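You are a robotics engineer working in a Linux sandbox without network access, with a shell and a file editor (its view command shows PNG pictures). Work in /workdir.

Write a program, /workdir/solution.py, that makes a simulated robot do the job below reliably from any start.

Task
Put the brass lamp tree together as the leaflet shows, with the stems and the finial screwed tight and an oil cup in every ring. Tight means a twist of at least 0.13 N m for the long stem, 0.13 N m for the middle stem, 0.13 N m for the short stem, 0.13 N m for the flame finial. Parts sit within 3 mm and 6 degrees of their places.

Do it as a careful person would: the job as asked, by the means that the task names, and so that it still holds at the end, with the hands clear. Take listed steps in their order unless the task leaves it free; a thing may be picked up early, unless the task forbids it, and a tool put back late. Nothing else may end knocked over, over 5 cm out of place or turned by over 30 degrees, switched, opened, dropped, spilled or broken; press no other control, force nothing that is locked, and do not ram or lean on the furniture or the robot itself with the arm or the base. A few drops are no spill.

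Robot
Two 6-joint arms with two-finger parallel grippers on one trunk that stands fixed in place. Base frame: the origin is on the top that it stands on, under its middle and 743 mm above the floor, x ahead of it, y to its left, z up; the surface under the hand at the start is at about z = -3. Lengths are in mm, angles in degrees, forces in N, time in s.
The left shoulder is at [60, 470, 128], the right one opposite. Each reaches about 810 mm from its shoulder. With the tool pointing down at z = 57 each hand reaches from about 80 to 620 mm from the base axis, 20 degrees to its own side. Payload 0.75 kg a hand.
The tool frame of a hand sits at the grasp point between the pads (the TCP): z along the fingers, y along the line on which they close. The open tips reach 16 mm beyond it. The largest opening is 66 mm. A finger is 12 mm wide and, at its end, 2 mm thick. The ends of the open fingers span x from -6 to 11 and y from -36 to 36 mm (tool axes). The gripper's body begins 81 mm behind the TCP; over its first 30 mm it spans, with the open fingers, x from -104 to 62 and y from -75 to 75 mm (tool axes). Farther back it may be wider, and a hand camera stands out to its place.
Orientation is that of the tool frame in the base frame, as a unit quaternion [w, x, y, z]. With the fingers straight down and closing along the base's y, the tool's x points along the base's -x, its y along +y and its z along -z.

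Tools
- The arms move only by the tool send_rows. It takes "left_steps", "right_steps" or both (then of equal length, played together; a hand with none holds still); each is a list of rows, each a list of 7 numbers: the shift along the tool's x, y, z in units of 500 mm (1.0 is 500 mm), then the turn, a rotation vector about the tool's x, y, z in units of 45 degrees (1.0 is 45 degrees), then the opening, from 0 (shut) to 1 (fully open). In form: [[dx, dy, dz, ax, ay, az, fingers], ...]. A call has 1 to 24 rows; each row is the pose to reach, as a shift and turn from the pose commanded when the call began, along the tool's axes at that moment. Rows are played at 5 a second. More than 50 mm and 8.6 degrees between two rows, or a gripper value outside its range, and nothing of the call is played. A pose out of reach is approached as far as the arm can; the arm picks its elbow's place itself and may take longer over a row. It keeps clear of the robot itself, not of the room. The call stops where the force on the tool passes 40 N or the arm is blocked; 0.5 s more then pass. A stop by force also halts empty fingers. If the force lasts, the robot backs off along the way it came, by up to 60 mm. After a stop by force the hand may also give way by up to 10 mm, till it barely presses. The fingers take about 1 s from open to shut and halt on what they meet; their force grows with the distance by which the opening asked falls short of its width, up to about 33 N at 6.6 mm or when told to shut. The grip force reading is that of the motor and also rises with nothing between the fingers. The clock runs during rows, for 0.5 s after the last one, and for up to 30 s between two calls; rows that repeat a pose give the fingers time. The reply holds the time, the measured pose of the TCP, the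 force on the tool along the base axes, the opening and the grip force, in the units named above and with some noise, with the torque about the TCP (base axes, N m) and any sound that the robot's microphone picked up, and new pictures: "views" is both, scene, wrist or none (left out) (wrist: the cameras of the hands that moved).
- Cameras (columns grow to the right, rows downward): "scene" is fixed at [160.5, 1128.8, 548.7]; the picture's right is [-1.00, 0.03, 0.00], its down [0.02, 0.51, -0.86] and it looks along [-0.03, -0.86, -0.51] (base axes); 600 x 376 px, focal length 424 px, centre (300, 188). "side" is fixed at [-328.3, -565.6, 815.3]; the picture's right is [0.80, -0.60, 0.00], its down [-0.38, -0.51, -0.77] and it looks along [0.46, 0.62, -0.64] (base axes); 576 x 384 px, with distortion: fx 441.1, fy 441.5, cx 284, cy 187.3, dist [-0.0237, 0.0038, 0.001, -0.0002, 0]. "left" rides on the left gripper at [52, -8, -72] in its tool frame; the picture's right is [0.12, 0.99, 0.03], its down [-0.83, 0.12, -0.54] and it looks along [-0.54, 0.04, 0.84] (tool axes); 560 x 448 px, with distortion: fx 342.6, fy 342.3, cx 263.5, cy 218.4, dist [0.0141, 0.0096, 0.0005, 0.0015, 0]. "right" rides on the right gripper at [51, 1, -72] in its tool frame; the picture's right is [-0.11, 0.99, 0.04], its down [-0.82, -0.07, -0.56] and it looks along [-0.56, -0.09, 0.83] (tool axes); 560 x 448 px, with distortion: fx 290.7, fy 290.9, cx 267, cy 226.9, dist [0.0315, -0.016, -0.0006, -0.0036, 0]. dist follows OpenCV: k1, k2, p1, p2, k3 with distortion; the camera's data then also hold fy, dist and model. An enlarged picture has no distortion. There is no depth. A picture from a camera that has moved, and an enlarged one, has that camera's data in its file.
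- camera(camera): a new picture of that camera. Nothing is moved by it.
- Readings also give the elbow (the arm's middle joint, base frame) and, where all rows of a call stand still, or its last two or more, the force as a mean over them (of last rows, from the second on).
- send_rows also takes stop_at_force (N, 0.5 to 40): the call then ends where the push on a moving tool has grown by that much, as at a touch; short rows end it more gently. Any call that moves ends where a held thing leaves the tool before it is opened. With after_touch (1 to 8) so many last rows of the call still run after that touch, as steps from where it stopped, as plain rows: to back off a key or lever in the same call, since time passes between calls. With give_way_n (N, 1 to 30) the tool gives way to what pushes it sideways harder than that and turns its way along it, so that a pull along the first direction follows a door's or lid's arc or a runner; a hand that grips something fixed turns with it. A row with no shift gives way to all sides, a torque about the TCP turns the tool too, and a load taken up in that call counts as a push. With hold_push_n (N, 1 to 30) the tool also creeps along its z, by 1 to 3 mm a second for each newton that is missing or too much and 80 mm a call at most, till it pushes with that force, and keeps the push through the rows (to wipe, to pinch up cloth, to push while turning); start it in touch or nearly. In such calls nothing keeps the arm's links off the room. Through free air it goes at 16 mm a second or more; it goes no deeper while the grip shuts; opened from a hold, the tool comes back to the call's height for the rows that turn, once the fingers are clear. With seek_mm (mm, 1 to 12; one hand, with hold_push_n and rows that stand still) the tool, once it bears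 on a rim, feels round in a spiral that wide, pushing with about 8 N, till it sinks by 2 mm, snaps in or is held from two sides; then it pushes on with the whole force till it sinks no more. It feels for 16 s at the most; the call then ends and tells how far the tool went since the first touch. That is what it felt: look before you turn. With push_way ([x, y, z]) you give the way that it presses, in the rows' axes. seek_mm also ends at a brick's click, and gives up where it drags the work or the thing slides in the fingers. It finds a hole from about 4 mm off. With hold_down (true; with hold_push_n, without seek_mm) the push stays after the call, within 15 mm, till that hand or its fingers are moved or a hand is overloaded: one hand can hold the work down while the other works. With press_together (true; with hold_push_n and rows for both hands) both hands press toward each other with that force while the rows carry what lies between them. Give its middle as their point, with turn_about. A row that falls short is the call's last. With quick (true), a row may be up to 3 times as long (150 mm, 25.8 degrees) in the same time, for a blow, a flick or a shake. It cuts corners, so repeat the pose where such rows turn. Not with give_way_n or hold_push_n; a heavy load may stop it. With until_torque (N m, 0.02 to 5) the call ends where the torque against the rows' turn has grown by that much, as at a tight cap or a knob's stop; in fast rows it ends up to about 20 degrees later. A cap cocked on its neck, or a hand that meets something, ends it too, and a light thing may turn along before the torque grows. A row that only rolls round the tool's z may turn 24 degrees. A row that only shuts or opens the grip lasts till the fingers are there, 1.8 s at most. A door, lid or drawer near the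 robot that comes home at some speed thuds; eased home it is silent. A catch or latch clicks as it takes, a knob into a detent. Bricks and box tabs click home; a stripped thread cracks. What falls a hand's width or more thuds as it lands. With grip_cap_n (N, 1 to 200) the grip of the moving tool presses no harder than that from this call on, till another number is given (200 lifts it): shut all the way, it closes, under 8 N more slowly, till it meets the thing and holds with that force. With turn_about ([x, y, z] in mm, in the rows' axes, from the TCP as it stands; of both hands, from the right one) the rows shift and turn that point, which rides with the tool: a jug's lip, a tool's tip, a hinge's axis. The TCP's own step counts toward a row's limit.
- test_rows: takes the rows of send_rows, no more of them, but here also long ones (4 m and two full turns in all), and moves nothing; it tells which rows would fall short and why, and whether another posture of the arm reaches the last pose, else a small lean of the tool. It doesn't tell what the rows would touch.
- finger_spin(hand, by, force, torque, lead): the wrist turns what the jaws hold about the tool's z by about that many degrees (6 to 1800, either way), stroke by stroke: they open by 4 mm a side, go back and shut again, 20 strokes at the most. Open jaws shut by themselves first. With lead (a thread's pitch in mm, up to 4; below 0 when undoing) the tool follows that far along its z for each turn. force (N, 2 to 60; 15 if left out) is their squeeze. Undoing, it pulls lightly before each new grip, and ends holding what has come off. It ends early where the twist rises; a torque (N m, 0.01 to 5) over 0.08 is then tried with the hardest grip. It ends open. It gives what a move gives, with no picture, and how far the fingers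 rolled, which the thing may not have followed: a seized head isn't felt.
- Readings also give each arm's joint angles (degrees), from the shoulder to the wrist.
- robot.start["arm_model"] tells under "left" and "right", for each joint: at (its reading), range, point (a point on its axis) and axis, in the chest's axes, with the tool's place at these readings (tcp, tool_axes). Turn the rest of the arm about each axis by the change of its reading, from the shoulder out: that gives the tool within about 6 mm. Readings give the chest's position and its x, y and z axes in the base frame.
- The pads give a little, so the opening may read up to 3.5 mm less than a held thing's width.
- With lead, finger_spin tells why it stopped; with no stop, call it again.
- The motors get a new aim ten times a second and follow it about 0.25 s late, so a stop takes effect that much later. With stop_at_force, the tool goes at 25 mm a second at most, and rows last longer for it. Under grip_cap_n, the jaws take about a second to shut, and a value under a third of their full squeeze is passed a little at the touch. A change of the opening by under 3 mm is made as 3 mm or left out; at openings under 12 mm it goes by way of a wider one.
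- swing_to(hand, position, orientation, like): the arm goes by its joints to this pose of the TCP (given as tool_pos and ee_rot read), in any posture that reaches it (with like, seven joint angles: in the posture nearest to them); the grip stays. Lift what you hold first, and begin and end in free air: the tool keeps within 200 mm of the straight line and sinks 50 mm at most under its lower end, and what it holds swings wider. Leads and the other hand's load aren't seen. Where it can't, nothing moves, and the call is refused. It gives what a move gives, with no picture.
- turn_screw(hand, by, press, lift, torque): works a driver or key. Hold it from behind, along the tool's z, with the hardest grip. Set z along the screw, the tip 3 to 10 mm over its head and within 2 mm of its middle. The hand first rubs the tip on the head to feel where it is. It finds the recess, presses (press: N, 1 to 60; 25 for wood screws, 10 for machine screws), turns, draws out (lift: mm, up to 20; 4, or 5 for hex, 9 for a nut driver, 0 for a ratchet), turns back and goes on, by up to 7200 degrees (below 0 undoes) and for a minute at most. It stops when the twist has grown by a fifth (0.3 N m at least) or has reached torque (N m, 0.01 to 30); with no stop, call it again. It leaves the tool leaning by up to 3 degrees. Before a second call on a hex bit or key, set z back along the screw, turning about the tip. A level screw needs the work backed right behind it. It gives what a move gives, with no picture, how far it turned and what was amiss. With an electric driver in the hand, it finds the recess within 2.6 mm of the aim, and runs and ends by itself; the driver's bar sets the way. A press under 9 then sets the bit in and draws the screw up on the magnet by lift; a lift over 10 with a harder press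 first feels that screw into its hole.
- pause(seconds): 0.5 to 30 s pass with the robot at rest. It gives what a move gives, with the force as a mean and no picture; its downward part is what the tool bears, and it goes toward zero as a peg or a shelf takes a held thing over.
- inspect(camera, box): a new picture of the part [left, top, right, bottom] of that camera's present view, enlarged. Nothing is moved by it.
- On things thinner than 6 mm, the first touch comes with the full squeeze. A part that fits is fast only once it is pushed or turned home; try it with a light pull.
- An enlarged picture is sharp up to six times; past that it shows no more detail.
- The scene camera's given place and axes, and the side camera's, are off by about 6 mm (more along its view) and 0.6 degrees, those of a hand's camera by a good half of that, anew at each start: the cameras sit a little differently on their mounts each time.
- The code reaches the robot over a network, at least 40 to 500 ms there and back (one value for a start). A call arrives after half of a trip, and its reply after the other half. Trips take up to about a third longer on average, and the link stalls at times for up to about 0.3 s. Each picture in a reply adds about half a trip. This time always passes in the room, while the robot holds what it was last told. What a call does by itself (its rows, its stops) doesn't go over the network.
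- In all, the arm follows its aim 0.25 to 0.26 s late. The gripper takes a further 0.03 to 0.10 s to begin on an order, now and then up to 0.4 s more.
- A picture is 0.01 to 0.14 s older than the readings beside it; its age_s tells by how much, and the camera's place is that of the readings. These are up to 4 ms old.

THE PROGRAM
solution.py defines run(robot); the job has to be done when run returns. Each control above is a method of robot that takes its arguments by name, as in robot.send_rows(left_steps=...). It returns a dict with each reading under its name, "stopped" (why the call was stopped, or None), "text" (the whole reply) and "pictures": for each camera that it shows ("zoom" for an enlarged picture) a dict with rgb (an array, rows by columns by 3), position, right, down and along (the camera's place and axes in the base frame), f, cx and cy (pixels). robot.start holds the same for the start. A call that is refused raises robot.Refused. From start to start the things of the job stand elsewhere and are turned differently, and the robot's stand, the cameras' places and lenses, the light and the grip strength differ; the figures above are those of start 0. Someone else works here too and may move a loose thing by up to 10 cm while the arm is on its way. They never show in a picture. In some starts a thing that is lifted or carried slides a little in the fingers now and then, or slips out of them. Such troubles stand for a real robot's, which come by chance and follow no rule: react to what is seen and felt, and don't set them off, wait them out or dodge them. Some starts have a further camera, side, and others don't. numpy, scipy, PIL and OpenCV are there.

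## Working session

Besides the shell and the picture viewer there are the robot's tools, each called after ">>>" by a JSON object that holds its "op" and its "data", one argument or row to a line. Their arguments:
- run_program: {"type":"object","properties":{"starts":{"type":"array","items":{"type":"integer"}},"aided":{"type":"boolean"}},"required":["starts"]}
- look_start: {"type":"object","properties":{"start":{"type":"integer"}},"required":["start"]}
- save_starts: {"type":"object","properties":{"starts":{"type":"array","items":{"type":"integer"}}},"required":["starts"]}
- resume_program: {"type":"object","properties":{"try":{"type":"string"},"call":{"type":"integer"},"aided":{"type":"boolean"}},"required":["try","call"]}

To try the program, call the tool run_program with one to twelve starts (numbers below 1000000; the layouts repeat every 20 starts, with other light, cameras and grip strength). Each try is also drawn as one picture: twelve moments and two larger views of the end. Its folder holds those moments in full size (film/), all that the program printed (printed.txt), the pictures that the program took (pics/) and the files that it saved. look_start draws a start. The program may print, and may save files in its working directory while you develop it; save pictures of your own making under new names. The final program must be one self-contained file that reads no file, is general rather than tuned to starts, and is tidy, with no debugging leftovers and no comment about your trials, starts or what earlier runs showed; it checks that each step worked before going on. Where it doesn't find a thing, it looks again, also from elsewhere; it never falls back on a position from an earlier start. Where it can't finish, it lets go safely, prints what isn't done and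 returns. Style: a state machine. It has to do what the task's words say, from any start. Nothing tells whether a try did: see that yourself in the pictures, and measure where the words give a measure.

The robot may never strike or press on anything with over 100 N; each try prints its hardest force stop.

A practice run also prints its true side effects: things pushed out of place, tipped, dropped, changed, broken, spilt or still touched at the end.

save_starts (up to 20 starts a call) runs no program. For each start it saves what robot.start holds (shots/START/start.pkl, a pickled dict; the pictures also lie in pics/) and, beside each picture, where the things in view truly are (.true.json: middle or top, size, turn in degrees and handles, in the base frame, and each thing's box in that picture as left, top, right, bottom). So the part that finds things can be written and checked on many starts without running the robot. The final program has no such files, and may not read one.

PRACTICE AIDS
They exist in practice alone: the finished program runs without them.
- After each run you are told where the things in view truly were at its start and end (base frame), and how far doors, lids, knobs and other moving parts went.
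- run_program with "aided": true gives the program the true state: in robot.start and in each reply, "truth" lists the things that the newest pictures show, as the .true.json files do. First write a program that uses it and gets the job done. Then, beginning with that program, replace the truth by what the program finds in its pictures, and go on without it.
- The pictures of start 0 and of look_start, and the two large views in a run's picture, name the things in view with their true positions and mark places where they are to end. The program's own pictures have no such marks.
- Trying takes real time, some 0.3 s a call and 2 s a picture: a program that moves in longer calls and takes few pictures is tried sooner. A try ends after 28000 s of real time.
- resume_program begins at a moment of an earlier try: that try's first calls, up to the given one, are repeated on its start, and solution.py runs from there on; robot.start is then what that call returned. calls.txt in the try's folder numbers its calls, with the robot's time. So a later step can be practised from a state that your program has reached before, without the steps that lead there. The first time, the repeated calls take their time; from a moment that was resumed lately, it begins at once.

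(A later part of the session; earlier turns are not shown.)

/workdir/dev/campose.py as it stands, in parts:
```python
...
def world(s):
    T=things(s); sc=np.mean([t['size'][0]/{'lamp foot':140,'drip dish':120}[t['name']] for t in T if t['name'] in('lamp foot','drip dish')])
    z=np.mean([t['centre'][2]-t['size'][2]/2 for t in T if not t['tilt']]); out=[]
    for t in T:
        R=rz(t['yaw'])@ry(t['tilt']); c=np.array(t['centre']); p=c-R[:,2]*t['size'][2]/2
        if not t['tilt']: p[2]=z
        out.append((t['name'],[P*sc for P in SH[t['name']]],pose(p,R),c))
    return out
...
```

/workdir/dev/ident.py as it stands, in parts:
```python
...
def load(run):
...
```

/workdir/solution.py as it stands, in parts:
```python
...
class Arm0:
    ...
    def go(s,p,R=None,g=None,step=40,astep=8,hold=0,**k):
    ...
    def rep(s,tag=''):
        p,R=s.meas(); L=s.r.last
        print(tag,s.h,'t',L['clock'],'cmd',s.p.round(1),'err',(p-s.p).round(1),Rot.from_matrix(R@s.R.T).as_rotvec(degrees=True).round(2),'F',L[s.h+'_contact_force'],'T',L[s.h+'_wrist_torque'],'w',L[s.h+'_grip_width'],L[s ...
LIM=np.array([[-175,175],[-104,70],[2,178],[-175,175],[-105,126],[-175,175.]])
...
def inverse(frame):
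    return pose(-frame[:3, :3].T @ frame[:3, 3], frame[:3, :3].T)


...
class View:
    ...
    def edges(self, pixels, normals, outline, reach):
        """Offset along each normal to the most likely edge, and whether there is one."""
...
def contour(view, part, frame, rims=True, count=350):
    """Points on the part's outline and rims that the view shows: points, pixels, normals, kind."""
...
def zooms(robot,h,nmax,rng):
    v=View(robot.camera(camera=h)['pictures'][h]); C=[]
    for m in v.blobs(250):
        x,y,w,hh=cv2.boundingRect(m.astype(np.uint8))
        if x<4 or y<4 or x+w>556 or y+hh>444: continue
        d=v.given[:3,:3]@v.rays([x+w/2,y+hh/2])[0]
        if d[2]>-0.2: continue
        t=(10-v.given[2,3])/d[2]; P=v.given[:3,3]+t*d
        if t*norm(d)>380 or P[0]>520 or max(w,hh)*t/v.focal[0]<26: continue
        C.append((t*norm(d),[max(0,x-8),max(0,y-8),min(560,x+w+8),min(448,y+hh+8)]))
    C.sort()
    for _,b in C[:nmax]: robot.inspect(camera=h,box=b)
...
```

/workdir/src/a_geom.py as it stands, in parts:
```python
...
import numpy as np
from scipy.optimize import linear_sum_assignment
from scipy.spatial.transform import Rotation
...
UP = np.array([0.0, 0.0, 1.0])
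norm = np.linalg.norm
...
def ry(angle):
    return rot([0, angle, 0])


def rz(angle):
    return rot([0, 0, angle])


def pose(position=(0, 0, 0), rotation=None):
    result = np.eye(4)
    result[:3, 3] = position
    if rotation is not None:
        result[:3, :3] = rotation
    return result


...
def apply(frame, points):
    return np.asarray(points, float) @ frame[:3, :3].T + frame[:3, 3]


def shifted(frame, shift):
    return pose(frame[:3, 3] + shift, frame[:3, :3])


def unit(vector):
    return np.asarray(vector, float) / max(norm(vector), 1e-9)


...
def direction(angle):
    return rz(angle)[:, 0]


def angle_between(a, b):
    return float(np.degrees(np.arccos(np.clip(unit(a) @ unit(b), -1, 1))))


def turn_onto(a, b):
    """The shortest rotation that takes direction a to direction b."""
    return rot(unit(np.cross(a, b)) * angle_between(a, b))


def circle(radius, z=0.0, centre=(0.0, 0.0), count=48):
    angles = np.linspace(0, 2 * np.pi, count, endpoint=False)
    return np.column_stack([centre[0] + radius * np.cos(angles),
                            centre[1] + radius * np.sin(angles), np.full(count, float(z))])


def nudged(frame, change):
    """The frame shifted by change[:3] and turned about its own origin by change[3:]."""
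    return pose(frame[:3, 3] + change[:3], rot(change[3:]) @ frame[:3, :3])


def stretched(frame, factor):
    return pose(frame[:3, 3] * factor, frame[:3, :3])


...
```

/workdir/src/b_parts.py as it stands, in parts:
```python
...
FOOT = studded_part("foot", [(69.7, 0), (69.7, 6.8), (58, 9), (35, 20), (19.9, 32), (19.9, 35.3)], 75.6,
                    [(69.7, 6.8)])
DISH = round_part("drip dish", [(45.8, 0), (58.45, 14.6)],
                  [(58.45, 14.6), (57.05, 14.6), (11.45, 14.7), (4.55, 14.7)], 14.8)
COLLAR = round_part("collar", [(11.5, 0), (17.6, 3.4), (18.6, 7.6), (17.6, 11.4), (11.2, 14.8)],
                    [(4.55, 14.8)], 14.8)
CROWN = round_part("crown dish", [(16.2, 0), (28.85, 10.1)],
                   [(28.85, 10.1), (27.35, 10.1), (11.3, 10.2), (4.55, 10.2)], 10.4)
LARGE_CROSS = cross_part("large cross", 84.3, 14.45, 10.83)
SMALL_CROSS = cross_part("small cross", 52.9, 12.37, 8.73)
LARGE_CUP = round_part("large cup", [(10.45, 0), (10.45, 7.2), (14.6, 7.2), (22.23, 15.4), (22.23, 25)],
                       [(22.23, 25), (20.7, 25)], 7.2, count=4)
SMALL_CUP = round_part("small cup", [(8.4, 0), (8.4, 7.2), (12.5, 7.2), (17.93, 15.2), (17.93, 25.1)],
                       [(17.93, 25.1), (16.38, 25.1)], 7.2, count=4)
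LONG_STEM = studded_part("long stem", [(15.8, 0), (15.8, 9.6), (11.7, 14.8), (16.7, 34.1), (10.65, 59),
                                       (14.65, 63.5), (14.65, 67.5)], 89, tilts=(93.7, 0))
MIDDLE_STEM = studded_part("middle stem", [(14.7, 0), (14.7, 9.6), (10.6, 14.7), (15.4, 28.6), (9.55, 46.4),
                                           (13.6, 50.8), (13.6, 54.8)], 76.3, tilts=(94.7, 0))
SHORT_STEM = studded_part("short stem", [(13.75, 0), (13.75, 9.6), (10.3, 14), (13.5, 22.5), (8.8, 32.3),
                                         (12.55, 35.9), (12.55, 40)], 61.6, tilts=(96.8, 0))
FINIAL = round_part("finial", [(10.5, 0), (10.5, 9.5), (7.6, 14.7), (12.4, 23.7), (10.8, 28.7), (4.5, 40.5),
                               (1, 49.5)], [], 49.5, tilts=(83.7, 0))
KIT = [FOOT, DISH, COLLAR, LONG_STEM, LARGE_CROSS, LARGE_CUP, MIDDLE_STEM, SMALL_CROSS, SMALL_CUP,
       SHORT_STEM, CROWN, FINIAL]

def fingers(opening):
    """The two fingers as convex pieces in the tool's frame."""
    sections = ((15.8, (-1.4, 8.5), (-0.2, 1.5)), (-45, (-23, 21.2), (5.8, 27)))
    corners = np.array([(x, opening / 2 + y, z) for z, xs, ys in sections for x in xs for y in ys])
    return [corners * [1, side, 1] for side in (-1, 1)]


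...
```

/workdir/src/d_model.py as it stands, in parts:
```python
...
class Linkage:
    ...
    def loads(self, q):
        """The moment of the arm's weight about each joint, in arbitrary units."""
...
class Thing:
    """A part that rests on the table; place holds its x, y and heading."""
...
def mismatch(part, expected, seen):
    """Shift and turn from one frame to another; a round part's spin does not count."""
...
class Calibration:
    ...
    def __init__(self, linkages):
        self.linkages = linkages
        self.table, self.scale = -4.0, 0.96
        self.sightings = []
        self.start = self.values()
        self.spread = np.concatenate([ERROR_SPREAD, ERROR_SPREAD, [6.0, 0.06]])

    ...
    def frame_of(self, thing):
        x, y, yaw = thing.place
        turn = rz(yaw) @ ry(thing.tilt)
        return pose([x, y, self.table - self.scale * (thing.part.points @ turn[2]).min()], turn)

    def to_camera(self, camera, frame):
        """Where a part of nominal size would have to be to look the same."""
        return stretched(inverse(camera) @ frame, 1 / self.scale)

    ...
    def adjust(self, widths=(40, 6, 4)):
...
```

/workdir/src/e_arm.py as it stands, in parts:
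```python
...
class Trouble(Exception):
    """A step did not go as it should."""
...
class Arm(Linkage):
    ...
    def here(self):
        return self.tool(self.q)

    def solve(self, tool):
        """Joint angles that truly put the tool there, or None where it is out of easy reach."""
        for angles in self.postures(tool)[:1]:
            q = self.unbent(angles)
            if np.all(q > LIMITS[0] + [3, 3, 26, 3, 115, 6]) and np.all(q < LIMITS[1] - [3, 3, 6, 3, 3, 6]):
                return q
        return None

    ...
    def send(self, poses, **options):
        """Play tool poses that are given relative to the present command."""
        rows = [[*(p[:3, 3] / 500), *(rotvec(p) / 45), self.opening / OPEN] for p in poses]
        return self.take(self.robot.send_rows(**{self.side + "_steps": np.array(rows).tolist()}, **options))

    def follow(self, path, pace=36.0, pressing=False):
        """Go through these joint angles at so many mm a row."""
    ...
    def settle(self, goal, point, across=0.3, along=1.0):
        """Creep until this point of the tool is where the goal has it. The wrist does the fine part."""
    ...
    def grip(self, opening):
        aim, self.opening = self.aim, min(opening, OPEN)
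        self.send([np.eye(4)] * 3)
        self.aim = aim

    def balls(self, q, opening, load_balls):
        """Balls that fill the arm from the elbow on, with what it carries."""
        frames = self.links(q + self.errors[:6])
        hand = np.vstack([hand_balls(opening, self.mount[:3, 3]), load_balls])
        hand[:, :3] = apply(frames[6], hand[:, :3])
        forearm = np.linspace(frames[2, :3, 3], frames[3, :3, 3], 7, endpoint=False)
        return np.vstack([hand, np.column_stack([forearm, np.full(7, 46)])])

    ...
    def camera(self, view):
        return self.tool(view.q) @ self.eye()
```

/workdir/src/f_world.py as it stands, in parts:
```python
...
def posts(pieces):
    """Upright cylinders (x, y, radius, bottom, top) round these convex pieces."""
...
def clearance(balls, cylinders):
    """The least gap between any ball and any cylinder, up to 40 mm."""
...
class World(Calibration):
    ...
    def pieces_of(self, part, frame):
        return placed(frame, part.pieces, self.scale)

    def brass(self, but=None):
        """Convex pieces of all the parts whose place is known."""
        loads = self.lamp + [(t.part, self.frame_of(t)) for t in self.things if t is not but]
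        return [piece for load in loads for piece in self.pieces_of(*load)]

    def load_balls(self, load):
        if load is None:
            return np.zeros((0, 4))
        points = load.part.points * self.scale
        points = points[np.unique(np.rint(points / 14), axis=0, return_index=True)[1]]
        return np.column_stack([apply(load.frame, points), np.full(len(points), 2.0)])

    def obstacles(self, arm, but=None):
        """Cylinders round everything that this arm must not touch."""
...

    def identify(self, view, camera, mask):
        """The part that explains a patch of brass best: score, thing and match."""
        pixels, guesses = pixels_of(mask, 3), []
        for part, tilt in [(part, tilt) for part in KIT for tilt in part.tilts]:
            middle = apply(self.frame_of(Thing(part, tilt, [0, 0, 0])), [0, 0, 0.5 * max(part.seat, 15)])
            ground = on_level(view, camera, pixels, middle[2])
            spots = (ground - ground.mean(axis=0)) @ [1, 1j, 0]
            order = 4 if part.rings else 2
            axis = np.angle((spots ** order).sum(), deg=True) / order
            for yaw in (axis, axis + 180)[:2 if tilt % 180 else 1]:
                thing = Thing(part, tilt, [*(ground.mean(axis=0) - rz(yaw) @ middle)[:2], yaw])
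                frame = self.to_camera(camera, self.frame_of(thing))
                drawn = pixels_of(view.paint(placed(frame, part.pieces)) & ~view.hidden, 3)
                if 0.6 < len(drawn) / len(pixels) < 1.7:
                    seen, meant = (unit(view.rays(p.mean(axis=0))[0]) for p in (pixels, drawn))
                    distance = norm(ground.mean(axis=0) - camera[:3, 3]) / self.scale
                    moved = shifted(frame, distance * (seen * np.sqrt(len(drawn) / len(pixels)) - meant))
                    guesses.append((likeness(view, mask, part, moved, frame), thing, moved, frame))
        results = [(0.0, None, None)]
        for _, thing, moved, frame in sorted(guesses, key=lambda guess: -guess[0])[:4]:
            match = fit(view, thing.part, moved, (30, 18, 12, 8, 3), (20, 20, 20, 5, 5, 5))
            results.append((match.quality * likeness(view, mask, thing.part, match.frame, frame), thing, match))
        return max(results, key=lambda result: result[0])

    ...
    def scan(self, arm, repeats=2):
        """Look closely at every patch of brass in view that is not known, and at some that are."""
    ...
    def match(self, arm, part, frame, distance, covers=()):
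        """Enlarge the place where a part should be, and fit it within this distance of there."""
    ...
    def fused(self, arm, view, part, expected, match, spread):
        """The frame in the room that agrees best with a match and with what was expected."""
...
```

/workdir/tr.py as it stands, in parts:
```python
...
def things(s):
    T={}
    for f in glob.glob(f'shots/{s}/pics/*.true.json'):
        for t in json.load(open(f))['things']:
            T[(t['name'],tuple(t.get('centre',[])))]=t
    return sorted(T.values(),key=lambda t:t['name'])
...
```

```bash
cd /workdir && sed -i 's/^from scipy.optimize import linear_sum_assignment/from scipy.sparse.csgraph import dijkstra/' src/a_geom.py && python3 - <<'EOF'
s=open('/workdir/src/b_parts.py').read()
s=s.replace('''def fingers(opening):''','''# Where the pads take each part: the height on it, and its width there.
GRIPS = {FOOT: (30, 42), DISH: (9.5, 23), COLLAR: (7.6, 37), CROWN: (8.5, 22.6), LARGE_CROSS: (6.5, 29), SMALL_CROSS: (6.5, 29),
         LARGE_CUP: (20, 44.5), SMALL_CUP: (20, 36), LONG_STEM: (34, 33.4), MIDDLE_STEM: (28.6, 31),
         SHORT_STEM: (22.5, 27), FINIAL: (23.7, 25)}
SCREWED = {LONG_STEM: (59, 29.3), MIDDLE_STEM: (46, 27.2), SHORT_STEM: (31, 25), FINIAL: (17, 25)}
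PAD = np.array([3.5, 0.0, 11.0])     # the middle of the pads in the tool's frame


def fingers(opening):''')
open('/workdir/src/b_parts.py','w').write(s)
EOF
cat > src/g_plan.py <<'EOF'
# --------------------------------------------------------------------------------------
# Choosing poses and ways for one arm
# --------------------------------------------------------------------------------------

DOWN = np.diag([-1.0, 1.0, -1.0])
BACK_OFF = pose([0, 0, -50])
NO_LOAD = np.zeros((0, 4))

Choice = collections.namedtuple("Choice", "cost tool")
NO_CHOICE = Choice(np.inf, None)


def cheapest(choices):
    return min(choices, key=lambda choice: choice.cost, default=NO_CHOICE)


def spun(frame, step):
    """The frame at every step of a turn about the upright through its origin."""
    return [nudged(frame, np.array([0, 0, 0, 0, 0, angle])) for angle in range(0, 360, step)]


class Planner:
    def __init__(self, world, arm, but=None):
        self.world, self.arm = world, arm
        self.obstacles = world.obstacles(arm, but)
        self.load_balls = world.load_balls(arm.load)

    def gap(self, q):
        return clearance(self.arm.balls(q, self.arm.opening, self.load_balls), self.obstacles)

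    def route(self, goal):
        """Joint angles to pass through on a clear way from where the arm is to the goal."""
        arm = self.arm
        nodes = [arm.q, goal]
        for q in (arm.q, goal):
            nodes += [arm.solve(shifted(arm.tool(q), rise * UP)) for rise in (45, 110)]
        for waist, radius, height in itertools.product((arm.q[0], goal[0], (arm.q[0] + goal[0]) / 2),
                                                       (190, 300, 410), (130, 220, 320)):
            via = arm.solve(pose(arm.shoulder * [1, 1, 0] + direction(waist) * radius + height * UP, rz(waist) @ DOWN))
            if via is not None:
                nodes += [np.append(via[:5], q[5]) for q in (arm.q, goal)]
        nodes = np.array([node for node in nodes if node is not None])
        gaps = np.array([self.gap(node) for node in nodes])
        reach = np.array([8, 7, 6, 3.5, 3.5, 2])
        costs = norm((nodes[:, None] - nodes) * reach, axis=2) + 40
        wanted = np.append(np.minimum(gaps[:2] - 2, 20), np.full(len(nodes) - 2, 20))
        costs += 100 * np.add.outer(*[np.maximum(wanted - gaps, 0)] * 2)
        checked = set()
        while True:
            before = dijkstra(costs, indices=1, return_predecessors=True)[1]
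            way = [0]
            while way[-1] != 1:
                way.append(before[way[-1]])
            fresh = set(zip(way, way[1:])) - checked
            if not fresh:
                return nodes[way[1:]]
            for a, b in fresh:
                length = norm((nodes[a] - nodes[b]) * reach)
                short = max(min(20, wanted[a] + 0.2 * length * share, wanted[b] + 0.2 * length * (1 - share))
                            - self.gap(nodes[a] + share * (nodes[b] - nodes[a]))
                            for share in np.linspace(0, 1, 3 + int(length / 30))[1:-1])
                costs[a, b] = costs[b, a] = costs[a, b] + 150 * max(short, 0)
            checked |= fresh

    def strain(self, q):
        """How awkward a posture is: a straight elbow, a straight wrist, a long way to go."""
        return max(0, 60 - q[2]) * 0.5 + max(0, 30 - q[4]) * 0.7 + 0.02 * np.abs(q - self.arm.q).sum()

    def viewpoint(self, point, distance, side):
        """A tool pose from which the camera sees the point beyond the fingertips, from about this side."""
        eye = self.arm.eye()
        sight = eye[:3, :3] @ unit([0, -0.32, 1])
        wanted, choices = rz(side) @ ry(12) @ UP, []
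        for yaw, lean in itertools.product(range(0, 360, 30), (-25, -10, 5, 20, 35)):
            turn = rz(yaw) @ ry(lean) @ turn_onto(DOWN @ sight, -UP) @ DOWN
            tool = pose(point - turn @ (sight * distance + eye[:3, 3]), turn)
            q = self.arm.solve(tool)
            if q is not None and self.gap(q) > 5:
                choices.append(Choice(angle_between(-turn @ sight, wanted) + self.strain(q) - self.gap(q) / 4, tool))
        return cheapest(choices)

    def station(self, tool, opening, lift):
        """The cost of gripping or letting go in this pose, with room to back off and to lift."""
        postures = []
        for each in (shifted(tool, lift * UP), tool @ BACK_OFF, tool):
            postures.append(self.arm.solve(each))
            if postures[-1] is None:
                return NO_CHOICE
        gap = min(clearance(self.arm.balls(q, opening, NO_LOAD)[2:], self.obstacles) for q in postures)
        return Choice(max(self.strain(q) for q in postures) + 0.3 * max(0, 8 - gap) ** 2, tool)

    def grasps(self, thing):
        """Tool poses that take the thing by its grip, each with how far the tool leans."""
        part, frame = thing.part, self.world.frame_of(thing)
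        middle = apply(frame, GRIPS[part][0] * self.world.scale * UP)
        yaws = (0, 180) if thing.tilt % 180 else range(45, 360, 90) if part.rings else range(0, 360, 20)
        for yaw, lean in itertools.product(yaws, range(-50, 51, 10)):
            turn = rz(thing.place[2] + yaw) @ ry(lean) @ DOWN
            lowest = self.world.table + 1.5 + 4.8 * abs(turn[2, 2]) + 5 * abs(turn[2, 0])
            yield pose(np.maximum(middle, [-np.inf, -np.inf, lowest]) - turn @ PAD, turn), abs(lean)


EOF
cat > dev/hooks.py <<'EOF'
import pickle, time, traceback, builtins
np.set_printoptions(precision=1,suppress=True,linewidth=200)
_LOG=[]; _N=[0]; _CLOCK=[0]; _REC=[]
def note(*a):
    line=f'[{_N[0]} t{_CLOCK[0]:.0f}] '+' '.join(f'{x:.2f}' if isinstance(x,float) else str(x) for x in a)
    with open('dev.txt','a') as f: f.write(line+'\n')
class Spy:
    def __init__(s,robot): s.r=robot; s.start=robot.start; s.Refused=robot.Refused
    def __getattr__(s,n):
        def f(**k):
            _N[0]+=1
            try: r=getattr(s.r,n)(**k)
            except s.Refused as e: note('REFUSED',n,e); raise
            _CLOCK[0]=r.get('clock',_CLOCK[0]); s.last=r
            extra=[l for l in r['text'].split('\n') if l.strip() and not re.match(r'(clock|left_|right_|chest|(left|right) joints allow|[\d.]+ times)',l)]
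            if n not in('camera','inspect') and (r['stopped'] or len(extra)>1 or (extra and not re.fullmatch(r'.{0,12}rows?.{0,22}',extra[0]))): note('TEXT',n,' | '.join(extra)[:420])
            return r
        return f
def overlay(view,part,frame,text=''):
    im=np.ascontiguousarray(view.image[...,::-1]).astype(np.uint8).copy()
    im[view.hidden]=im[view.hidden]*0.75+np.array([50,0,0])
    P,uv,n,o=contour(view,part,frame,120)
    if len(P):
        r,off,st=view.edges(uv,n,o==0,2); ok=np.isin(np.arange(len(uv)),r[abs(off)<1.3])
        for p,g in zip(uv,ok): cv2.circle(im,tuple(np.rint(p*8).astype(int)),11,(255,120,0) if g else (0,0,255),-1,cv2.LINE_AA,3)
    cv2.putText(im,text,(5,im.shape[0]-10),0,0.8,(255,255,255),2)
    return im
def hook(cls,name):
    def deco(g):
        f=getattr(cls,name); setattr(cls,name,lambda *a,**k:g(f,*a,**k))
    return deco
@hook(World,'identify')
def _(f,s,view,camera,mask):
    r=f(s,view,camera,mask)
    if r[1]:
        cv2.imwrite(f'i{_N[0]:04d}.jpg',overlay(view,r[1].part,r[2].frame,f'{_N[0]} {r[1].part.name} {r[0]:.2f}')); note('identify',r[1].part.name,r[1].tilt,r[1].place,float(r[0]),r[2].quality)
    return r
@hook(World,'match')
def _(f,s,arm,part,frame,distance,*a,**k):
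    view,m=f(s,arm,part,frame,distance,*a,**k)
    cv2.imwrite(f'm{_N[0]:04d}.jpg',overlay(view,part,m.frame,f'{_N[0]} {part.name} {m.quality:.2f}'))
    note('match',arm.side,part.name,m.quality,'at',frame[:3,3],'off',mismatch(part,frame,arm.camera(view)@stretched(m.frame,s.scale)))
    _REC.append((_N[0],part.name,s.to_camera(arm.camera(view),frame),m.frame,m.quality,distance,np.packbits(view.hidden)))
    return view,m
@hook(Arm,'follow')
def _(f,s,path,*a,**k):
    goal=s.tool(path[-1]); r=f(s,path,*a,**k); L=s.robot.last
    note('  move',s.side[0],len(path),goal[:3,3],'err',s.here()[:3,3]-goal[:3,3],'dq',np.array2string(s.q-path[-1],precision=2),'F',L[s.side+'_contact_force'],'w',s.width)
    return r
def pack(w):
    def th(t): return (t.part.name,t.tilt,t.place.tolist())
    T=list(dict.fromkeys(w.things+[s.thing for s in w.sightings]))
    return dict(n=_N[0],arms=[(a.errors.tolist(),a.mount.tolist(),a.way.tolist(),float(a.opening),a.load and (a.load.part.name,a.load.frame.tolist())) for a in w.arms],table=float(w.table),scale=float(w.scale),T=[th(t) for t in T],things=len(w.things),
      sightings=[(w.arms.index(s.linkage),s.q.tolist(),T.index(s.thing),s.frame.tolist(),s.information.tolist()) for s in w.sightings],lamp=[(l.part.name,l.frame.tolist()) for l in w.lamp],heights=w.heights.astype(int).tolist())
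def checkpoint(w,tag):
    open(f'ck_{_N[0]:04d}.txt','w').write(repr(pack(w))); note('CHECKPOINT',tag)
def unpack(robot,d):
    BY={p.name:p for p in KIT}; robot.start=dict(robot.pause(seconds=0.5)); robot.start['pictures']={h:robot.camera(camera=h)['pictures'][h] for h in ('left','right')}; _N[0]+=d['n']
    w=World(robot)
    for a,(e,m,way,o,l) in zip(w.arms,d['arms']): a.errors[:]=e; a.mount=np.array(m); a.mount_quality=1; a.way=np.array(way); a.opening=o; a.load=l and Load(BY[l[0]],np.array(l[1]))
    w.table,w.scale=d['table'],d['scale']; T=[Thing(BY[n],t,p) for n,t,p in d['T']]; w.things=T[:d['things']]
    w.sightings=[Sighting(w.arms[a],np.array(q),w.arms[a].loads(np.array(q)),T[t],np.array(f),np.array(i)) for a,q,t,f,i in d['sightings']]
    w.lamp=[Load(BY[n],np.array(f)) for n,f in d['lamp']]; w.heights=np.array(d['heights'],float)
    return w
def draw_map(w,name):
    im=cv2.resize((255-w.heights*(GROUND[...,0]>-999)).astype(np.uint8),None,fx=10,fy=10,interpolation=cv2.INTER_NEAREST); im=cv2.cvtColor(im,cv2.COLOR_GRAY2BGR)
    for x,y,r,lo,hi in posts(w.brass()): cv2.circle(im,(int((y+910)/2),int((x+130)/2)),int(r/2),(0,140,220),1)
    for p in w.doubts: cv2.circle(im,(int((p[1]+910)/2),int((p[0]+130)/2)),2,(0,0,255),-1)
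    cv2.imwrite(name,im[::-1,::-1])
def run(robot):
    t=time.time()
    try: main(Spy(robot))
    except Exception: note(traceback.format_exc()[-1500:]); raise
    finally: pickle.dump(_REC,open('matches.pkl','wb')); note('END real',time.time()-t,'cpu',time.process_time())
EOF
cat > dev/e5.py <<'EOF'
def travel(w,arm,tool,but=None):
    arm.follow(Planner(w,arm,but).route(arm.solve(tool)))
def park(w,arm): travel(w,arm,pose([230,arm.shoulder[1]*1.1,290],DOWN))
def survey(w):
    for arm in w.arms: arm.line(pose([*arm.here()[:2,3]*[.9,1]+[0,arm.shoulder[1]/12],290],DOWN),30)
    for arm in w.arms: park(w,arm)
    for arm in w.arms:
        sg=np.sign(arm.shoulder[1])
        for k,(x,y) in enumerate([(280,110),(480,110),(80,130),(120,290),(300,370),(500,370),(470,630),(270,620),(90,670)]):
            c=Planner(w,arm).viewpoint(np.array([x,sg*y,0.]),400,k*130)
            if c.tool is None: note('no viewpoint',x,y); continue
            travel(w,arm,c.tool); w.scan(arm)
        park(w,arm)
    note('table',float(w.table),'scale',w.scale*100)
    for a in w.arms: note(np.array2string(a.errors,precision=2))
    for t in w.things: note(t.part.name,t.tilt,t.place)
    draw_map(w,'map.png')
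def main(robot):
    w=World(robot); survey(w); checkpoint(w,'surveyed')
EOF
cat > build.sh <<'EOF'
#!/bin/sh
# usage: build.sh [dev files...]   (no args: the final program)
cd /workdir; cat src/[a-z]_*.py "$@" > solution.py; python3 -c "import solution"
EOF
chmod +x build.sh; ./build.sh dev/hooks.py dev/e5.py
```

```text
(no output)
```

>>> {"op": "run_program", "data": {
  "starts": [5]
}}

```text
start 5: the program ran to its end; ended at 129 s after 93 calls; force stops 0; side effects: none; picture: runs/007_start5/film.png
truly, at the start (base frame, mm): lamp foot middle [272.0, 103.0, 37.0], turned -103.0 degrees; drip dish middle [252.0, 267.0, 6.0], turned -171.0 degrees; lamp collar middle [365.0, 54.0, 6.0], turned -11.0 degrees; large lamp cross middle [297.0, 447.0, 4.0], turned -12.0 degrees; large oil cup middle [310.0, -243.0, 12.0], turned -4.0 degrees; large oil cup middle [391.0, 652.0, 12.0], turned 80.0 degrees; large oil cup middle [106.0, -307.0, 12.0], turned -3.0 degrees; large oil cup middle [414.0, 214.0, 12.0], turned -10.0 degrees; small lamp cross middle [163.0, -77.0, 4.0], turned -96.0 degrees; small oil cup middle [304.0, -46.0, 12.0], turned 73.0 degrees; small oil cup middle [372.0, -201.0, 12.0], turned 103.0 degrees; small oil cup middle [-36.0, -79.0, 12.0], turned -48.0 degrees; small oil cup middle [105.0, -181.0, 12.0], turned -34.0 degrees; crown dish middle [167.0, -361.0, 4.0], turned -177.0 degrees; long stem middle [387.0, -115.0, 15.0], turned -25.0 degrees; middle stem middle [79.0, 68.0, 13.0], turned -116.0 degrees
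truly, at the end (base frame, mm): lamp foot middle [272.0, 103.0, 37.0], turned -103.0 degrees; drip dish middle [252.0, 267.0, 6.0], turned -171.0 degrees; lamp collar middle [365.0, 54.0, 6.0], turned -11.0 degrees; large lamp cross middle [297.0, 447.0, 4.0], turned -12.0 degrees; large oil cup middle [310.0, -243.0, 12.0], turned -4.0 degrees; large oil cup middle [391.0, 652.0, 12.0], turned 80.0 degrees; large oil cup middle [106.0, -307.0, 12.0], turned -3.0 degrees; large oil cup middle [414.0, 214.0, 12.0], turned -10.0 degrees; small lamp cross middle [163.0, -77.0, 4.0], turned -96.0 degrees; small oil cup middle [304.0, -46.0, 12.0], turned 73.0 degrees; small oil cup middle [372.0, -201.0, 12.0], turned 103.0 degrees; small oil cup middle [-36.0, -79.0, 12.0], turned -48.0 degrees; small oil cup middle [105.0, -181.0, 12.0], turned -34.0 degrees; crown dish middle [167.0, -361.0, 4.0], turned -177.0 degrees; long stem middle [387.0, -115.0, 15.0], turned -25.0 degrees; middle stem middle [79.0, 68.0, 13.0], turned -116.0 degrees
```

```bash
cd /workdir && cut -c1-170 runs/007_start5/dev.txt
```

```text
[1 t2]   move l 5 [273.6 327.7 290. ] err [ 0.9  1.  -0.8] dq [ 0.2   0.15  0.03  0.13  0.05 -0.11] F [4.8, -6.1, 4.4] w 65.90
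[2 t4]   move r 4 [257.8 -68.7 290. ] err [ 1.2 -0.1 -2.8] dq [-0.08 -0.12  0.77 -0.16 -0.59 -0.14] F [8.2, 14.5, 9.7] w 65.90
[3 t6]   move l 1 [230. 517. 290.] err [ 0.4 -0.9 -1.9] dq [-0.23  0.02  0.36 -0.08 -0.24  0.1 ] F [4.6, -1.2, 4.5] w 65.90
[4 t11]   move r 1 [ 230. -517.  290.] err [-0.1  1.2  2. ] dq [ 0.69  0.13 -0.47 -0.29  0.51  0.15] F [5.3, 0.3, 4.0] w 65.90
[5 t14]   move l 1 [314.8 166.3 315.6] err [-0.8 -0.2  2. ] dq [-0.08 -0.12 -0.22 -0.04  0.12 -0.11] F [-4.7, 7.0, -4.9] w 65.90
[7 t14] identify foot 0 [271.7  83.7 -80. ] 0.60 0.86
[8 t14] identify large cup 0 [417.6 204.4  17.4] 0.89 0.98
[9 t14] identify collar 0 [368.2  54.9 -39.4] 0.89 0.91
[10 t14] identify finial 83.70 [500.9 271.7  53.2] 0.83 0.86
[11 t20]   move l 1 [409.  237.1 287.7] err [ 0.7  0.6 -1.4] dq [-0.05  0.18 -0.04  0.4   0.06 -0.05] F [8.2, -4.0, 3.7] w 65.90
[13 t20] identify large cup 0 [410.7 215.   -8.8] 0.99 1.00
[14 t20] identify small cup 0 [303.2 -57.9  69.1] 0.92 0.96
[15 t20] identify collar 0 [366.9  56.1  75. ] 0.86 0.87
[16 t26]   move l 1 [ 72.9 113.6 321.9] err [-1.  -0.1  2.7] dq [-0.25 -0.07 -0.44  0.17  0.16 -0.48] F [0.9, 7.2, -7.1] w 65.90
[18 t26] identify drip dish 0 [249.4 266.  -16.9] 0.90 0.91
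[19 t26] identify middle stem 94.70 [ 91.7  95.4 244.2] 0.77 0.81
[20 t26] identify collar 0 [363.2  54.5  -4.7] 0.95 0.96
[22 t37]   move l 1 [134.2 300.6 322. ] err [ 2.  -0.3 -1.2] dq [ 0.51  0.16  0.14  0.01 -0.23  0.44] F [-0.4, -5.1, 5.1] w 65.90
[24 t42]   move l 1 [283.7 377.  322. ] err [-0.2 -1.5  0.9] dq [-0.27  0.1  -0.27 -0.1   0.12  0.19] F [-5.4, 1.2, -6.3] w 65.90
[26 t42] identify drip dish 0 [244.3 268.5  51.7] 0.97 0.97
[27 t42] identify large cup 0 [414.7 210.  -48.1] 0.91 0.93
[28 t48]   move l 1 [441.5 338.6 315.6] err [ 0.8  1.2 -1. ] dq [ 0.01  0.01  0.28  0.41 -0.22 -0.02] F [-9.0, 4.5, -6.9] w 65.90
[30 t48] identify foot 0 [274.8 113.7  49.6] 0.95 0.96
[31 t48] identify drip dish 0 [243.1 267.5  13.1] 0.93 0.95
[32 t48] identify finial 83.70 [500.6 266.7  53.6] 0.80 0.83
[33 t53]   move l 1 [435.1 573.5 315.7] err [-2.1 -0.6 -1.3] dq [ 0.02 -0.28  0.56 -0.14  0.05 -0.16] F [10.3, 0.0, 6.0] w 65.90
[35 t53] identify large cross 0 [289.9 451.8 -11.9] 0.88 0.94
[36 t53] identify large cup 0 [379.3 657.2 -25.3] 0.69 0.73
[37 t53] identify short stem 96.80 [200.4 635.3  97.2] 0.67 0.80
[38 t53] identify crown dish 0 [674.1 486.3  72.1] 0.37 0.50
[39 t60]   move l 1 [252.4 618.1 322.1] err [ 1.4  0.4 -0.6] dq [-0.07  0.28 -0.13 -0.09 -0.02  0.01] F [6.0, 3.3, 5.3] w 65.90
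[41 t60] identify large cross 0 [280.5 448.5 -11.9] 0.90 0.96
[42 t60] identify short stem 96.80 [201.4 634.1 100.1] 0.62 0.70
[43 t67]   move l 1 [106.2 662.9 322.1] err [-0.3 -0.3  0.8] dq [ 0.5  -0.04 -0.1  -0.45  0.13  0.31] F [0.7, 4.8, 6.0] w 65.90
[45 t72]   move l 1 [230. 517. 290.] err [ 0.4  0.4 -0.1] dq [-0.26  0.11 -0.04  0.34 -0.03 -0.47] F [3.8, 1.8, 3.7] w 65.90
[47 t80]   move r 1 [ 313.2 -103.   308. ] err [ 3.4 -2.   0.8] dq [-0.51  0.12 -0.35  0.02  0.18 -0.02] F [-6.9, -11.5, -8.2] w 65.90
[49 t80] identify drip dish 0 [332.5  83.4  44.5] 0.58 0.77
[50 t80] identify small cross 0 [213.  -81.7 -10.3] 0.78 0.86
[51 t80] identify large cup 0 [ 288.1 -235.1   74.8] 0.94 0.97
[52 t80] identify small cup 0 [289.  -29.  -58.8] 0.80 0.84
[53 t80] identify small cup 0 [  88.2 -166.    11.7] 0.85 0.88
[54 t80] identify small cup 0 [-50.1 -48.4  -9.4] 0.63 0.69
[55 t86]   move r 1 [ 435.3 -127.8  306.1] err [-1.6  0.2  0.5] dq [ 0.2  -0.25  0.28 -0.16 -0.06  0.1 ] F [6.9, 8.6, 5.1] w 65.90
[57 t86] identify long stem 93.70 [577.2 -76.9  98.3] 0.20 0.40
[59 t86] identify long stem 93.70 [340.1 -78.2 -28.1] 0.70 0.73
[61 t86] identify crown dish 0 [ 173.  -369.8   71.9] 0.88 0.89
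[62 t86] identify collar 0 [364.6  56.4 -61.7] 0.88 0.89
[63 t86] identify large cup 0 [ 301.8 -241.3   40.7] 0.94 0.97
[64 t86] identify finial 83.70 [ 615.1 -232.5  258.4] 0.10 0.32
[65 t86] identify small cup 0 [ 366.6 -197.6   42.9] 0.93 0.98
[67 t97]   move r 1 [  87.  -163.2  308. ] err [ 1.5 -0.6  0.8] dq [-0.3  -0.25  0.1   0.02 -0.15 -0.24] F [0.8, 8.9, 5.2] w 65.90
[69 t97] identify small cross 0 [156.2 -76.5  -5.2] 0.91 0.96
[70 t97] identify small cup 0 [ 103.9 -174.6   -6.7] 0.98 0.99
[71 t103]   move r 1 [ 145.4 -267.2  308.1] err [0.3 0.9 0.2] dq [-0.02  0.14 -0.14  0.02 -0.07 -0.18] F [0.1, 4.9, 5.3] w 65.90
[73 t103] identify large cup 0 [ 101.5 -304.2   34.7] 0.85 0.88
[74 t103] identify small cup 0 [  99.6 -172.   -46.1] 0.81 0.85
[75 t103] identify small cup 0 [-44.9 -67.4 -39.5] 0.79 0.82
[76 t108]   move r 1 [ 262.4 -340.2  306.2] err [-0.1  1.6 -0.8] dq [ 0.52  0.38 -0.04 -0.34  0.22  0.28] F [0.2, 2.1, 4.4] w 65.90
[78 t108] identify crown dish 0 [ 165.  -355.4   35.5] 0.83 0.85
[79 t108] identify large cup 0 [  98.4 -299.5  -15.6] 0.71 0.73
[80 t113]   move r 1 [ 522.7 -395.4  308. ] err [-2.  -1.9 -1. ] dq [-0.32 -0.49  0.97  0.39 -0.12  0.05] F [-17.2, -4.1, -10.9] w 65.90
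[82 t113] identify drip dish 0 [ 366.8 -509.8   19.4] 0.22 0.62
[83 t113] identify long stem 93.70 [346.8 -87.3 -29. ] 0.88 0.92
[84 t113] identify large cup 0 [ 299.4 -228.8  -40.8] 0.73 0.75
[85 t118]   move r 1 [ 476.9 -582.5  306.1] err [-0.6  0.4  0.4] dq [ 0.15 -0.53  0.77 -0.19 -0.64  0.29] F [13.8, 0.1, 8.2] w 65.90
[87 t118] identify drip dish 0 [ 548.9 -413.7   67.8] 0.20 0.61
[88 t118] identify large cup 0 [ 303.5 -222.6  -65.8] 0.77 0.79
[89 t123]   move r 1 [ 236.7 -626.9  308. ] err [1.  0.8 0.8] dq [ 0.17  0.44 -0.52  0.14  0.65  0.25] F [6.5, -3.5, 4.6] w 65.90
[91 t126]   move r 1 [ 127.7 -699.8  306.1] err [ 0.8  0.  -1.7] dq [ 0.17  0.07  0.28  0.05 -0.19 -0.12] F [-3.0, 7.7, -6.8] w 65.90
[93 t129]   move r 1 [ 230. -517.  290.] err [ 0.3 -1.3 -0.8] dq [ 0.13 -0.11  0.23 -0.47 -0.42  0.8 ] F [5.1, -2.4, 4.0] w 65.90
[93 t129] table -1.51 scale 99.59
[93 t129] [ 0.57 -0.33  0.78  0.99  1.56  1.14  0.    0.04 -0.03  0.02 -0.29  0.   -0.03 -0.07  0.24 -0.11 -0.13  0.02]
[93 t129] [-2.01 -0.2  -0.25  7.45  0.51 -3.88  0.    0.01 -0.02 -0.2  -0.35  0.   -0.08  0.01  0.02 -0.09 -0.02 -0.06]
[93 t129] large cup 0 [408.9 221.1  17.4]
[93 t129] collar 0 [362.7  61.1 -39.4]
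[93 t129] finial 83.70 [504.5 275.2  55.3]
[93 t129] small cup 0 [301.9 -39.9  69.1]
[93 t129] drip dish 0 [246.7 271.6 -16.9]
[93 t129] middle stem 94.70 [ 94.  105.5 244.7]
[93 t129] foot 0 [268.4 107.9  49.6]
[93 t129] large cross 0 [288.2 452.  -11.5]
[93 t129] large cup 0 [379.3 657.7 -25.3]
[93 t129] short stem 96.80 [200.7 630.6 100.9]
[93 t129] small cross 0 [161.3 -71.1  -5.4]
[93 t129] large cup 0 [ 308.7 -235.8   74.8]
[93 t129] small cup 0 [ 103.4 -175.1   11.7]
[93 t129] small cup 0 [-37.1 -73.8  -9.4]
[93 t129] long stem 93.70 [344.8 -89.3 -24. ]
[93 t129] crown dish 0 [ 166.  -354.5   71.9]
[93 t129] small cup 0 [ 370.8 -193.6   42.9]
[93 t129] large cup 0 [ 105.  -301.1   34.7]
[93 t129] CHECKPOINT surveyed
[93 t129] END real 91.67 cpu 12.43
```

View /workdir/runs/007_start5/map.png

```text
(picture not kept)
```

```bash
cd /workdir
cat > dev/e6.py <<'EOF'
class Hand:
    def __init__(s,w,arm): s.world,s.arm=w,arm
    def travel(s,tool):
        s.arm.follow(Planner(s.world,s.arm).route(s.arm.solve(tool)))
    def measure(s,thing):
        w,arm=s.world,s.arm
        view,m=w.match(arm,thing.part,w.frame_of(thing),12)
        if m.quality<GOOD: raise Trouble('lost')
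        w.add(arm,view.q,thing,m); w.adjust()
        return w.fused(arm,view,thing.part,w.frame_of(thing),m,(10,10,.7,.2,.2,20))
    def check_load(s,distance=5):
        w,arm=s.world,s.arm; part,frame=arm.load
        view,m=w.match(arm,part,arm.here()@frame,distance)
        if m.quality<0.5: raise Trouble('load')
        tool=arm.tool(view.q)
        arm.load=Load(part,inverse(tool)@w.fused(arm,view,part,tool@frame,m,(5,5,5,5,5,5)))
        note('in hand',apply(arm.load.frame,GRIPS[part][0]*w.scale*UP),'axis',arm.load.frame[:3,2]*57.3,'w',arm.width)
    def pick(s,thing,tool,lift=50):
        w,arm=s.world,s.arm; part=thing.part
        grasp=inverse(w.frame_of(thing))@tool; arm.opening=OPEN
        s.travel(tool@BACK_OFF); frame=s.measure(thing); tool=frame@grasp
        arm.grip(GRIPS[part][1]*w.scale+(7 if part is CROWN else 16))
        arm.line(tool@pose([0,0,-12])); arm.settle(tool@pose([0,0,-12]),PAD,1,3); arm.line(tool,5); arm.settle(tool,PAD,.5,1)
        arm.grip(0); L=arm.robot.last; note('gripped',arm.width,L[arm.side+'_grip_force'],'tool err',inverse(tool)[:3]@arm.here()[:,3])
        arm.load=Load(part,inverse(arm.here())@frame); w.things.remove(thing)
        arm.line(shifted(tool,lift*UP),12); s.check_load()
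    def best_grasp(s,thing,lean=0):
        P=Planner(s.world,s.arm,thing)
        c=cheapest(P.station(t,GRIPS[thing.part][1]+16,50) for t,l in P.grasps(thing) if l==lean); note('grasp cost',float(c.cost)); return c.tool
    def best_station(s,frames,lift=50):
        P=Planner(s.world,s.arm)
        c=cheapest(P.station(f@inverse(s.arm.load.frame),s.arm.width+16,lift) for f in frames); note('station cost',float(c.cost)); return c.tool
    def see(s,k,distance=6):
        w,arm=s.world,s.arm; part,frame=w.lamp[k]
        covers=[p for l in w.lamp[k+1:] for p in w.pieces_of(*l)]+[p for l in w.lamp[:k] for p in w.pieces_of(*l) if p[:,2].max()>frame[2,3]+part.height*w.scale+2]
        if arm.load: covers+=w.pieces_of(arm.load.part,arm.here()@arm.load.frame)
        view,m=w.match(arm,part,frame,distance,covers)
        if m.quality>0.5: w.lamp[k]=Load(part,w.fused(arm,view,part,frame,m,(5,5,1,.2,.2,5)))
        return w.lamp[k].frame
    def rep(s,tag,frame):
        f=s.arm.here()@s.arm.load.frame; L=s.arm.robot.last; note(tag,mismatch(DISH,frame,f),'F',L.get(s.arm.side+'_contact_force'),'T',L.get(s.arm.side+'_wrist_torque'),s.arm.width)
    def insert(s,frame,entry,step=20):
        w,arm=s.world,s.arm; tool=s.best_station(spun(frame,step),entry+20); tip=arm.load.frame[:3,3]
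        s.travel(shifted(tool,(entry+25)*UP)); g=shifted(tool,(entry+3)*UP); arm.line(g,8); arm.settle(g,tip,.25,1.5); s.rep('above',frame)
        for d in (0,2,4,6):
            arm.line(shifted(arm.tool(arm.aim),-(3 if d==0 else 2)*UP),2,True); s.rep('down',frame)
        if (arm.here()@arm.load.frame)[2,3]-frame[2,3]>entry-2.5:
            arm.send([np.eye(4)]*4,hold_push_n=4,seek_mm=3); s.rep('sought',frame)
        arm.line(shifted(tool,-2*UP),5,True); s.rep('seated',frame)
        return tool
    def release(s,tool):
        w,arm=s.world,s.arm; part=arm.load.part
        w.lamp.append(Load(part,tool@arm.load.frame)); arm.load=None
        arm.grip(arm.width+(8 if part is CROWN else 14)); arm.line(tool@pose([0,0,-60]),12); arm.grip(OPEN); s.see(len(w.lamp)-1)
def find(w,part): return min((t for t in w.things if t.part is part),key=lambda t:norm(t.place[:2]-[300,300]))
def on(w,k):
    part,frame=w.lamp[k]; return shifted(frame,part.seat*w.scale*UP)
EOF
cat > dev/e7.py <<'EOF'
def main(robot):
    w=unpack(robot,STATE); H=Hand(w,w.arms[0]); arm=H.arm; foot=find(w,FOOT)
    for side in (0,120,240):
        H.travel(Planner(w,arm).viewpoint(w.frame_of(foot)[:3,3]+30*UP,220,side).tool); f=H.measure(foot)
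    w.things.remove(foot); w.lamp.append(Load(FOOT,f))
    t=find(w,DISH); H.pick(t,H.best_grasp(t)); H.release(H.insert(on(w,0),40.5*w.scale))
    t=find(w,COLLAR); H.pick(t,H.best_grasp(t)); H.release(H.insert(on(w,1),25.7*w.scale))
    checkpoint(w,'collar on')
EOF
cat > res.sh <<'EOF'
#!/bin/sh
# usage: res.sh run call dev-files...
cd /workdir; r=$1; c=$2; shift; shift; (printf 'STATE='; cat runs/$r/ck_$(printf %04d $c).txt; echo) > dev/state.py; ./build.sh dev/hooks.py dev/state.py "$@"
EOF
chmod +x res.sh; ./res.sh 007_start5 93 dev/e6.py dev/e7.py; tail -3 runs/007_start5/calls.txt | cut -c1-150
```

```text
91 126.0 s send_rows
92 126.3 s camera
93 129.0 s send_rows
```

>>> {"op": "resume_program", "data": {
  "try": "007_start5",
  "call": 93
}}

```text
start 5: the program ran to its end; ended at 258 s after 69 calls; force stops 0; side effects: none; picture: runs/008_start5/film.png
truly, at the start (base frame, mm): lamp foot middle [272.0, 103.0, 37.0], turned -103.0 degrees; drip dish middle [252.0, 267.0, 6.0], turned -171.0 degrees; lamp collar middle [365.0, 54.0, 6.0], turned -11.0 degrees; large lamp cross middle [297.0, 447.0, 4.0], turned -12.0 degrees; large oil cup middle [310.0, -243.0, 12.0], turned -4.0 degrees; large oil cup middle [391.0, 652.0, 12.0], turned 80.0 degrees; large oil cup middle [106.0, -307.0, 12.0], turned -3.0 degrees; large oil cup middle [414.0, 214.0, 12.0], turned -10.0 degrees; small lamp cross middle [163.0, -77.0, 4.0], turned -96.0 degrees; small oil cup middle [304.0, -46.0, 12.0], turned 73.0 degrees; small oil cup middle [372.0, -201.0, 12.0], turned 103.0 degrees; small oil cup middle [-36.0, -79.0, 12.0], turned -48.0 degrees; small oil cup middle [105.0, -181.0, 12.0], turned -34.0 degrees; crown dish middle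 [167.0, -361.0, 4.0], turned -177.0 degrees; long stem middle [387.0, -115.0, 15.0], turned -25.0 degrees; middle stem middle [79.0, 68.0, 13.0], turned -116.0 degrees
truly, at the end (base frame, mm): lamp foot middle [272.0, 103.0, 37.0], turned -103.0 degrees; drip dish middle [272.0, 104.0, 42.0], turned 176.0 degrees; lamp collar middle [272.0, 104.0, 57.0], turned -20.0 degrees; large lamp cross middle [297.0, 447.0, 4.0], turned -12.0 degrees; large oil cup middle [310.0, -243.0, 12.0], turned -4.0 degrees; large oil cup middle [391.0, 652.0, 12.0], turned 80.0 degrees; large oil cup middle [106.0, -307.0, 12.0], turned -3.0 degrees; large oil cup middle [414.0, 214.0, 12.0], turned -10.0 degrees; small lamp cross middle [163.0, -77.0, 4.0], turned -96.0 degrees; small oil cup middle [304.0, -46.0, 12.0], turned 73.0 degrees; small oil cup middle [372.0, -201.0, 12.0], turned 103.0 degrees; small oil cup middle [-36.0, -79.0, 12.0], turned -48.0 degrees; small oil cup middle [105.0, -181.0, 12.0], turned -34.0 degrees; crown dish middle [167.0, -361.0, 4.0], turned -177.0 degrees; long stem middle [387.0, -115.0, 15.0], turned -25.0 degrees; middle stem middle [79.0, 68.0, 13.0], turned -116.0 degrees
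```

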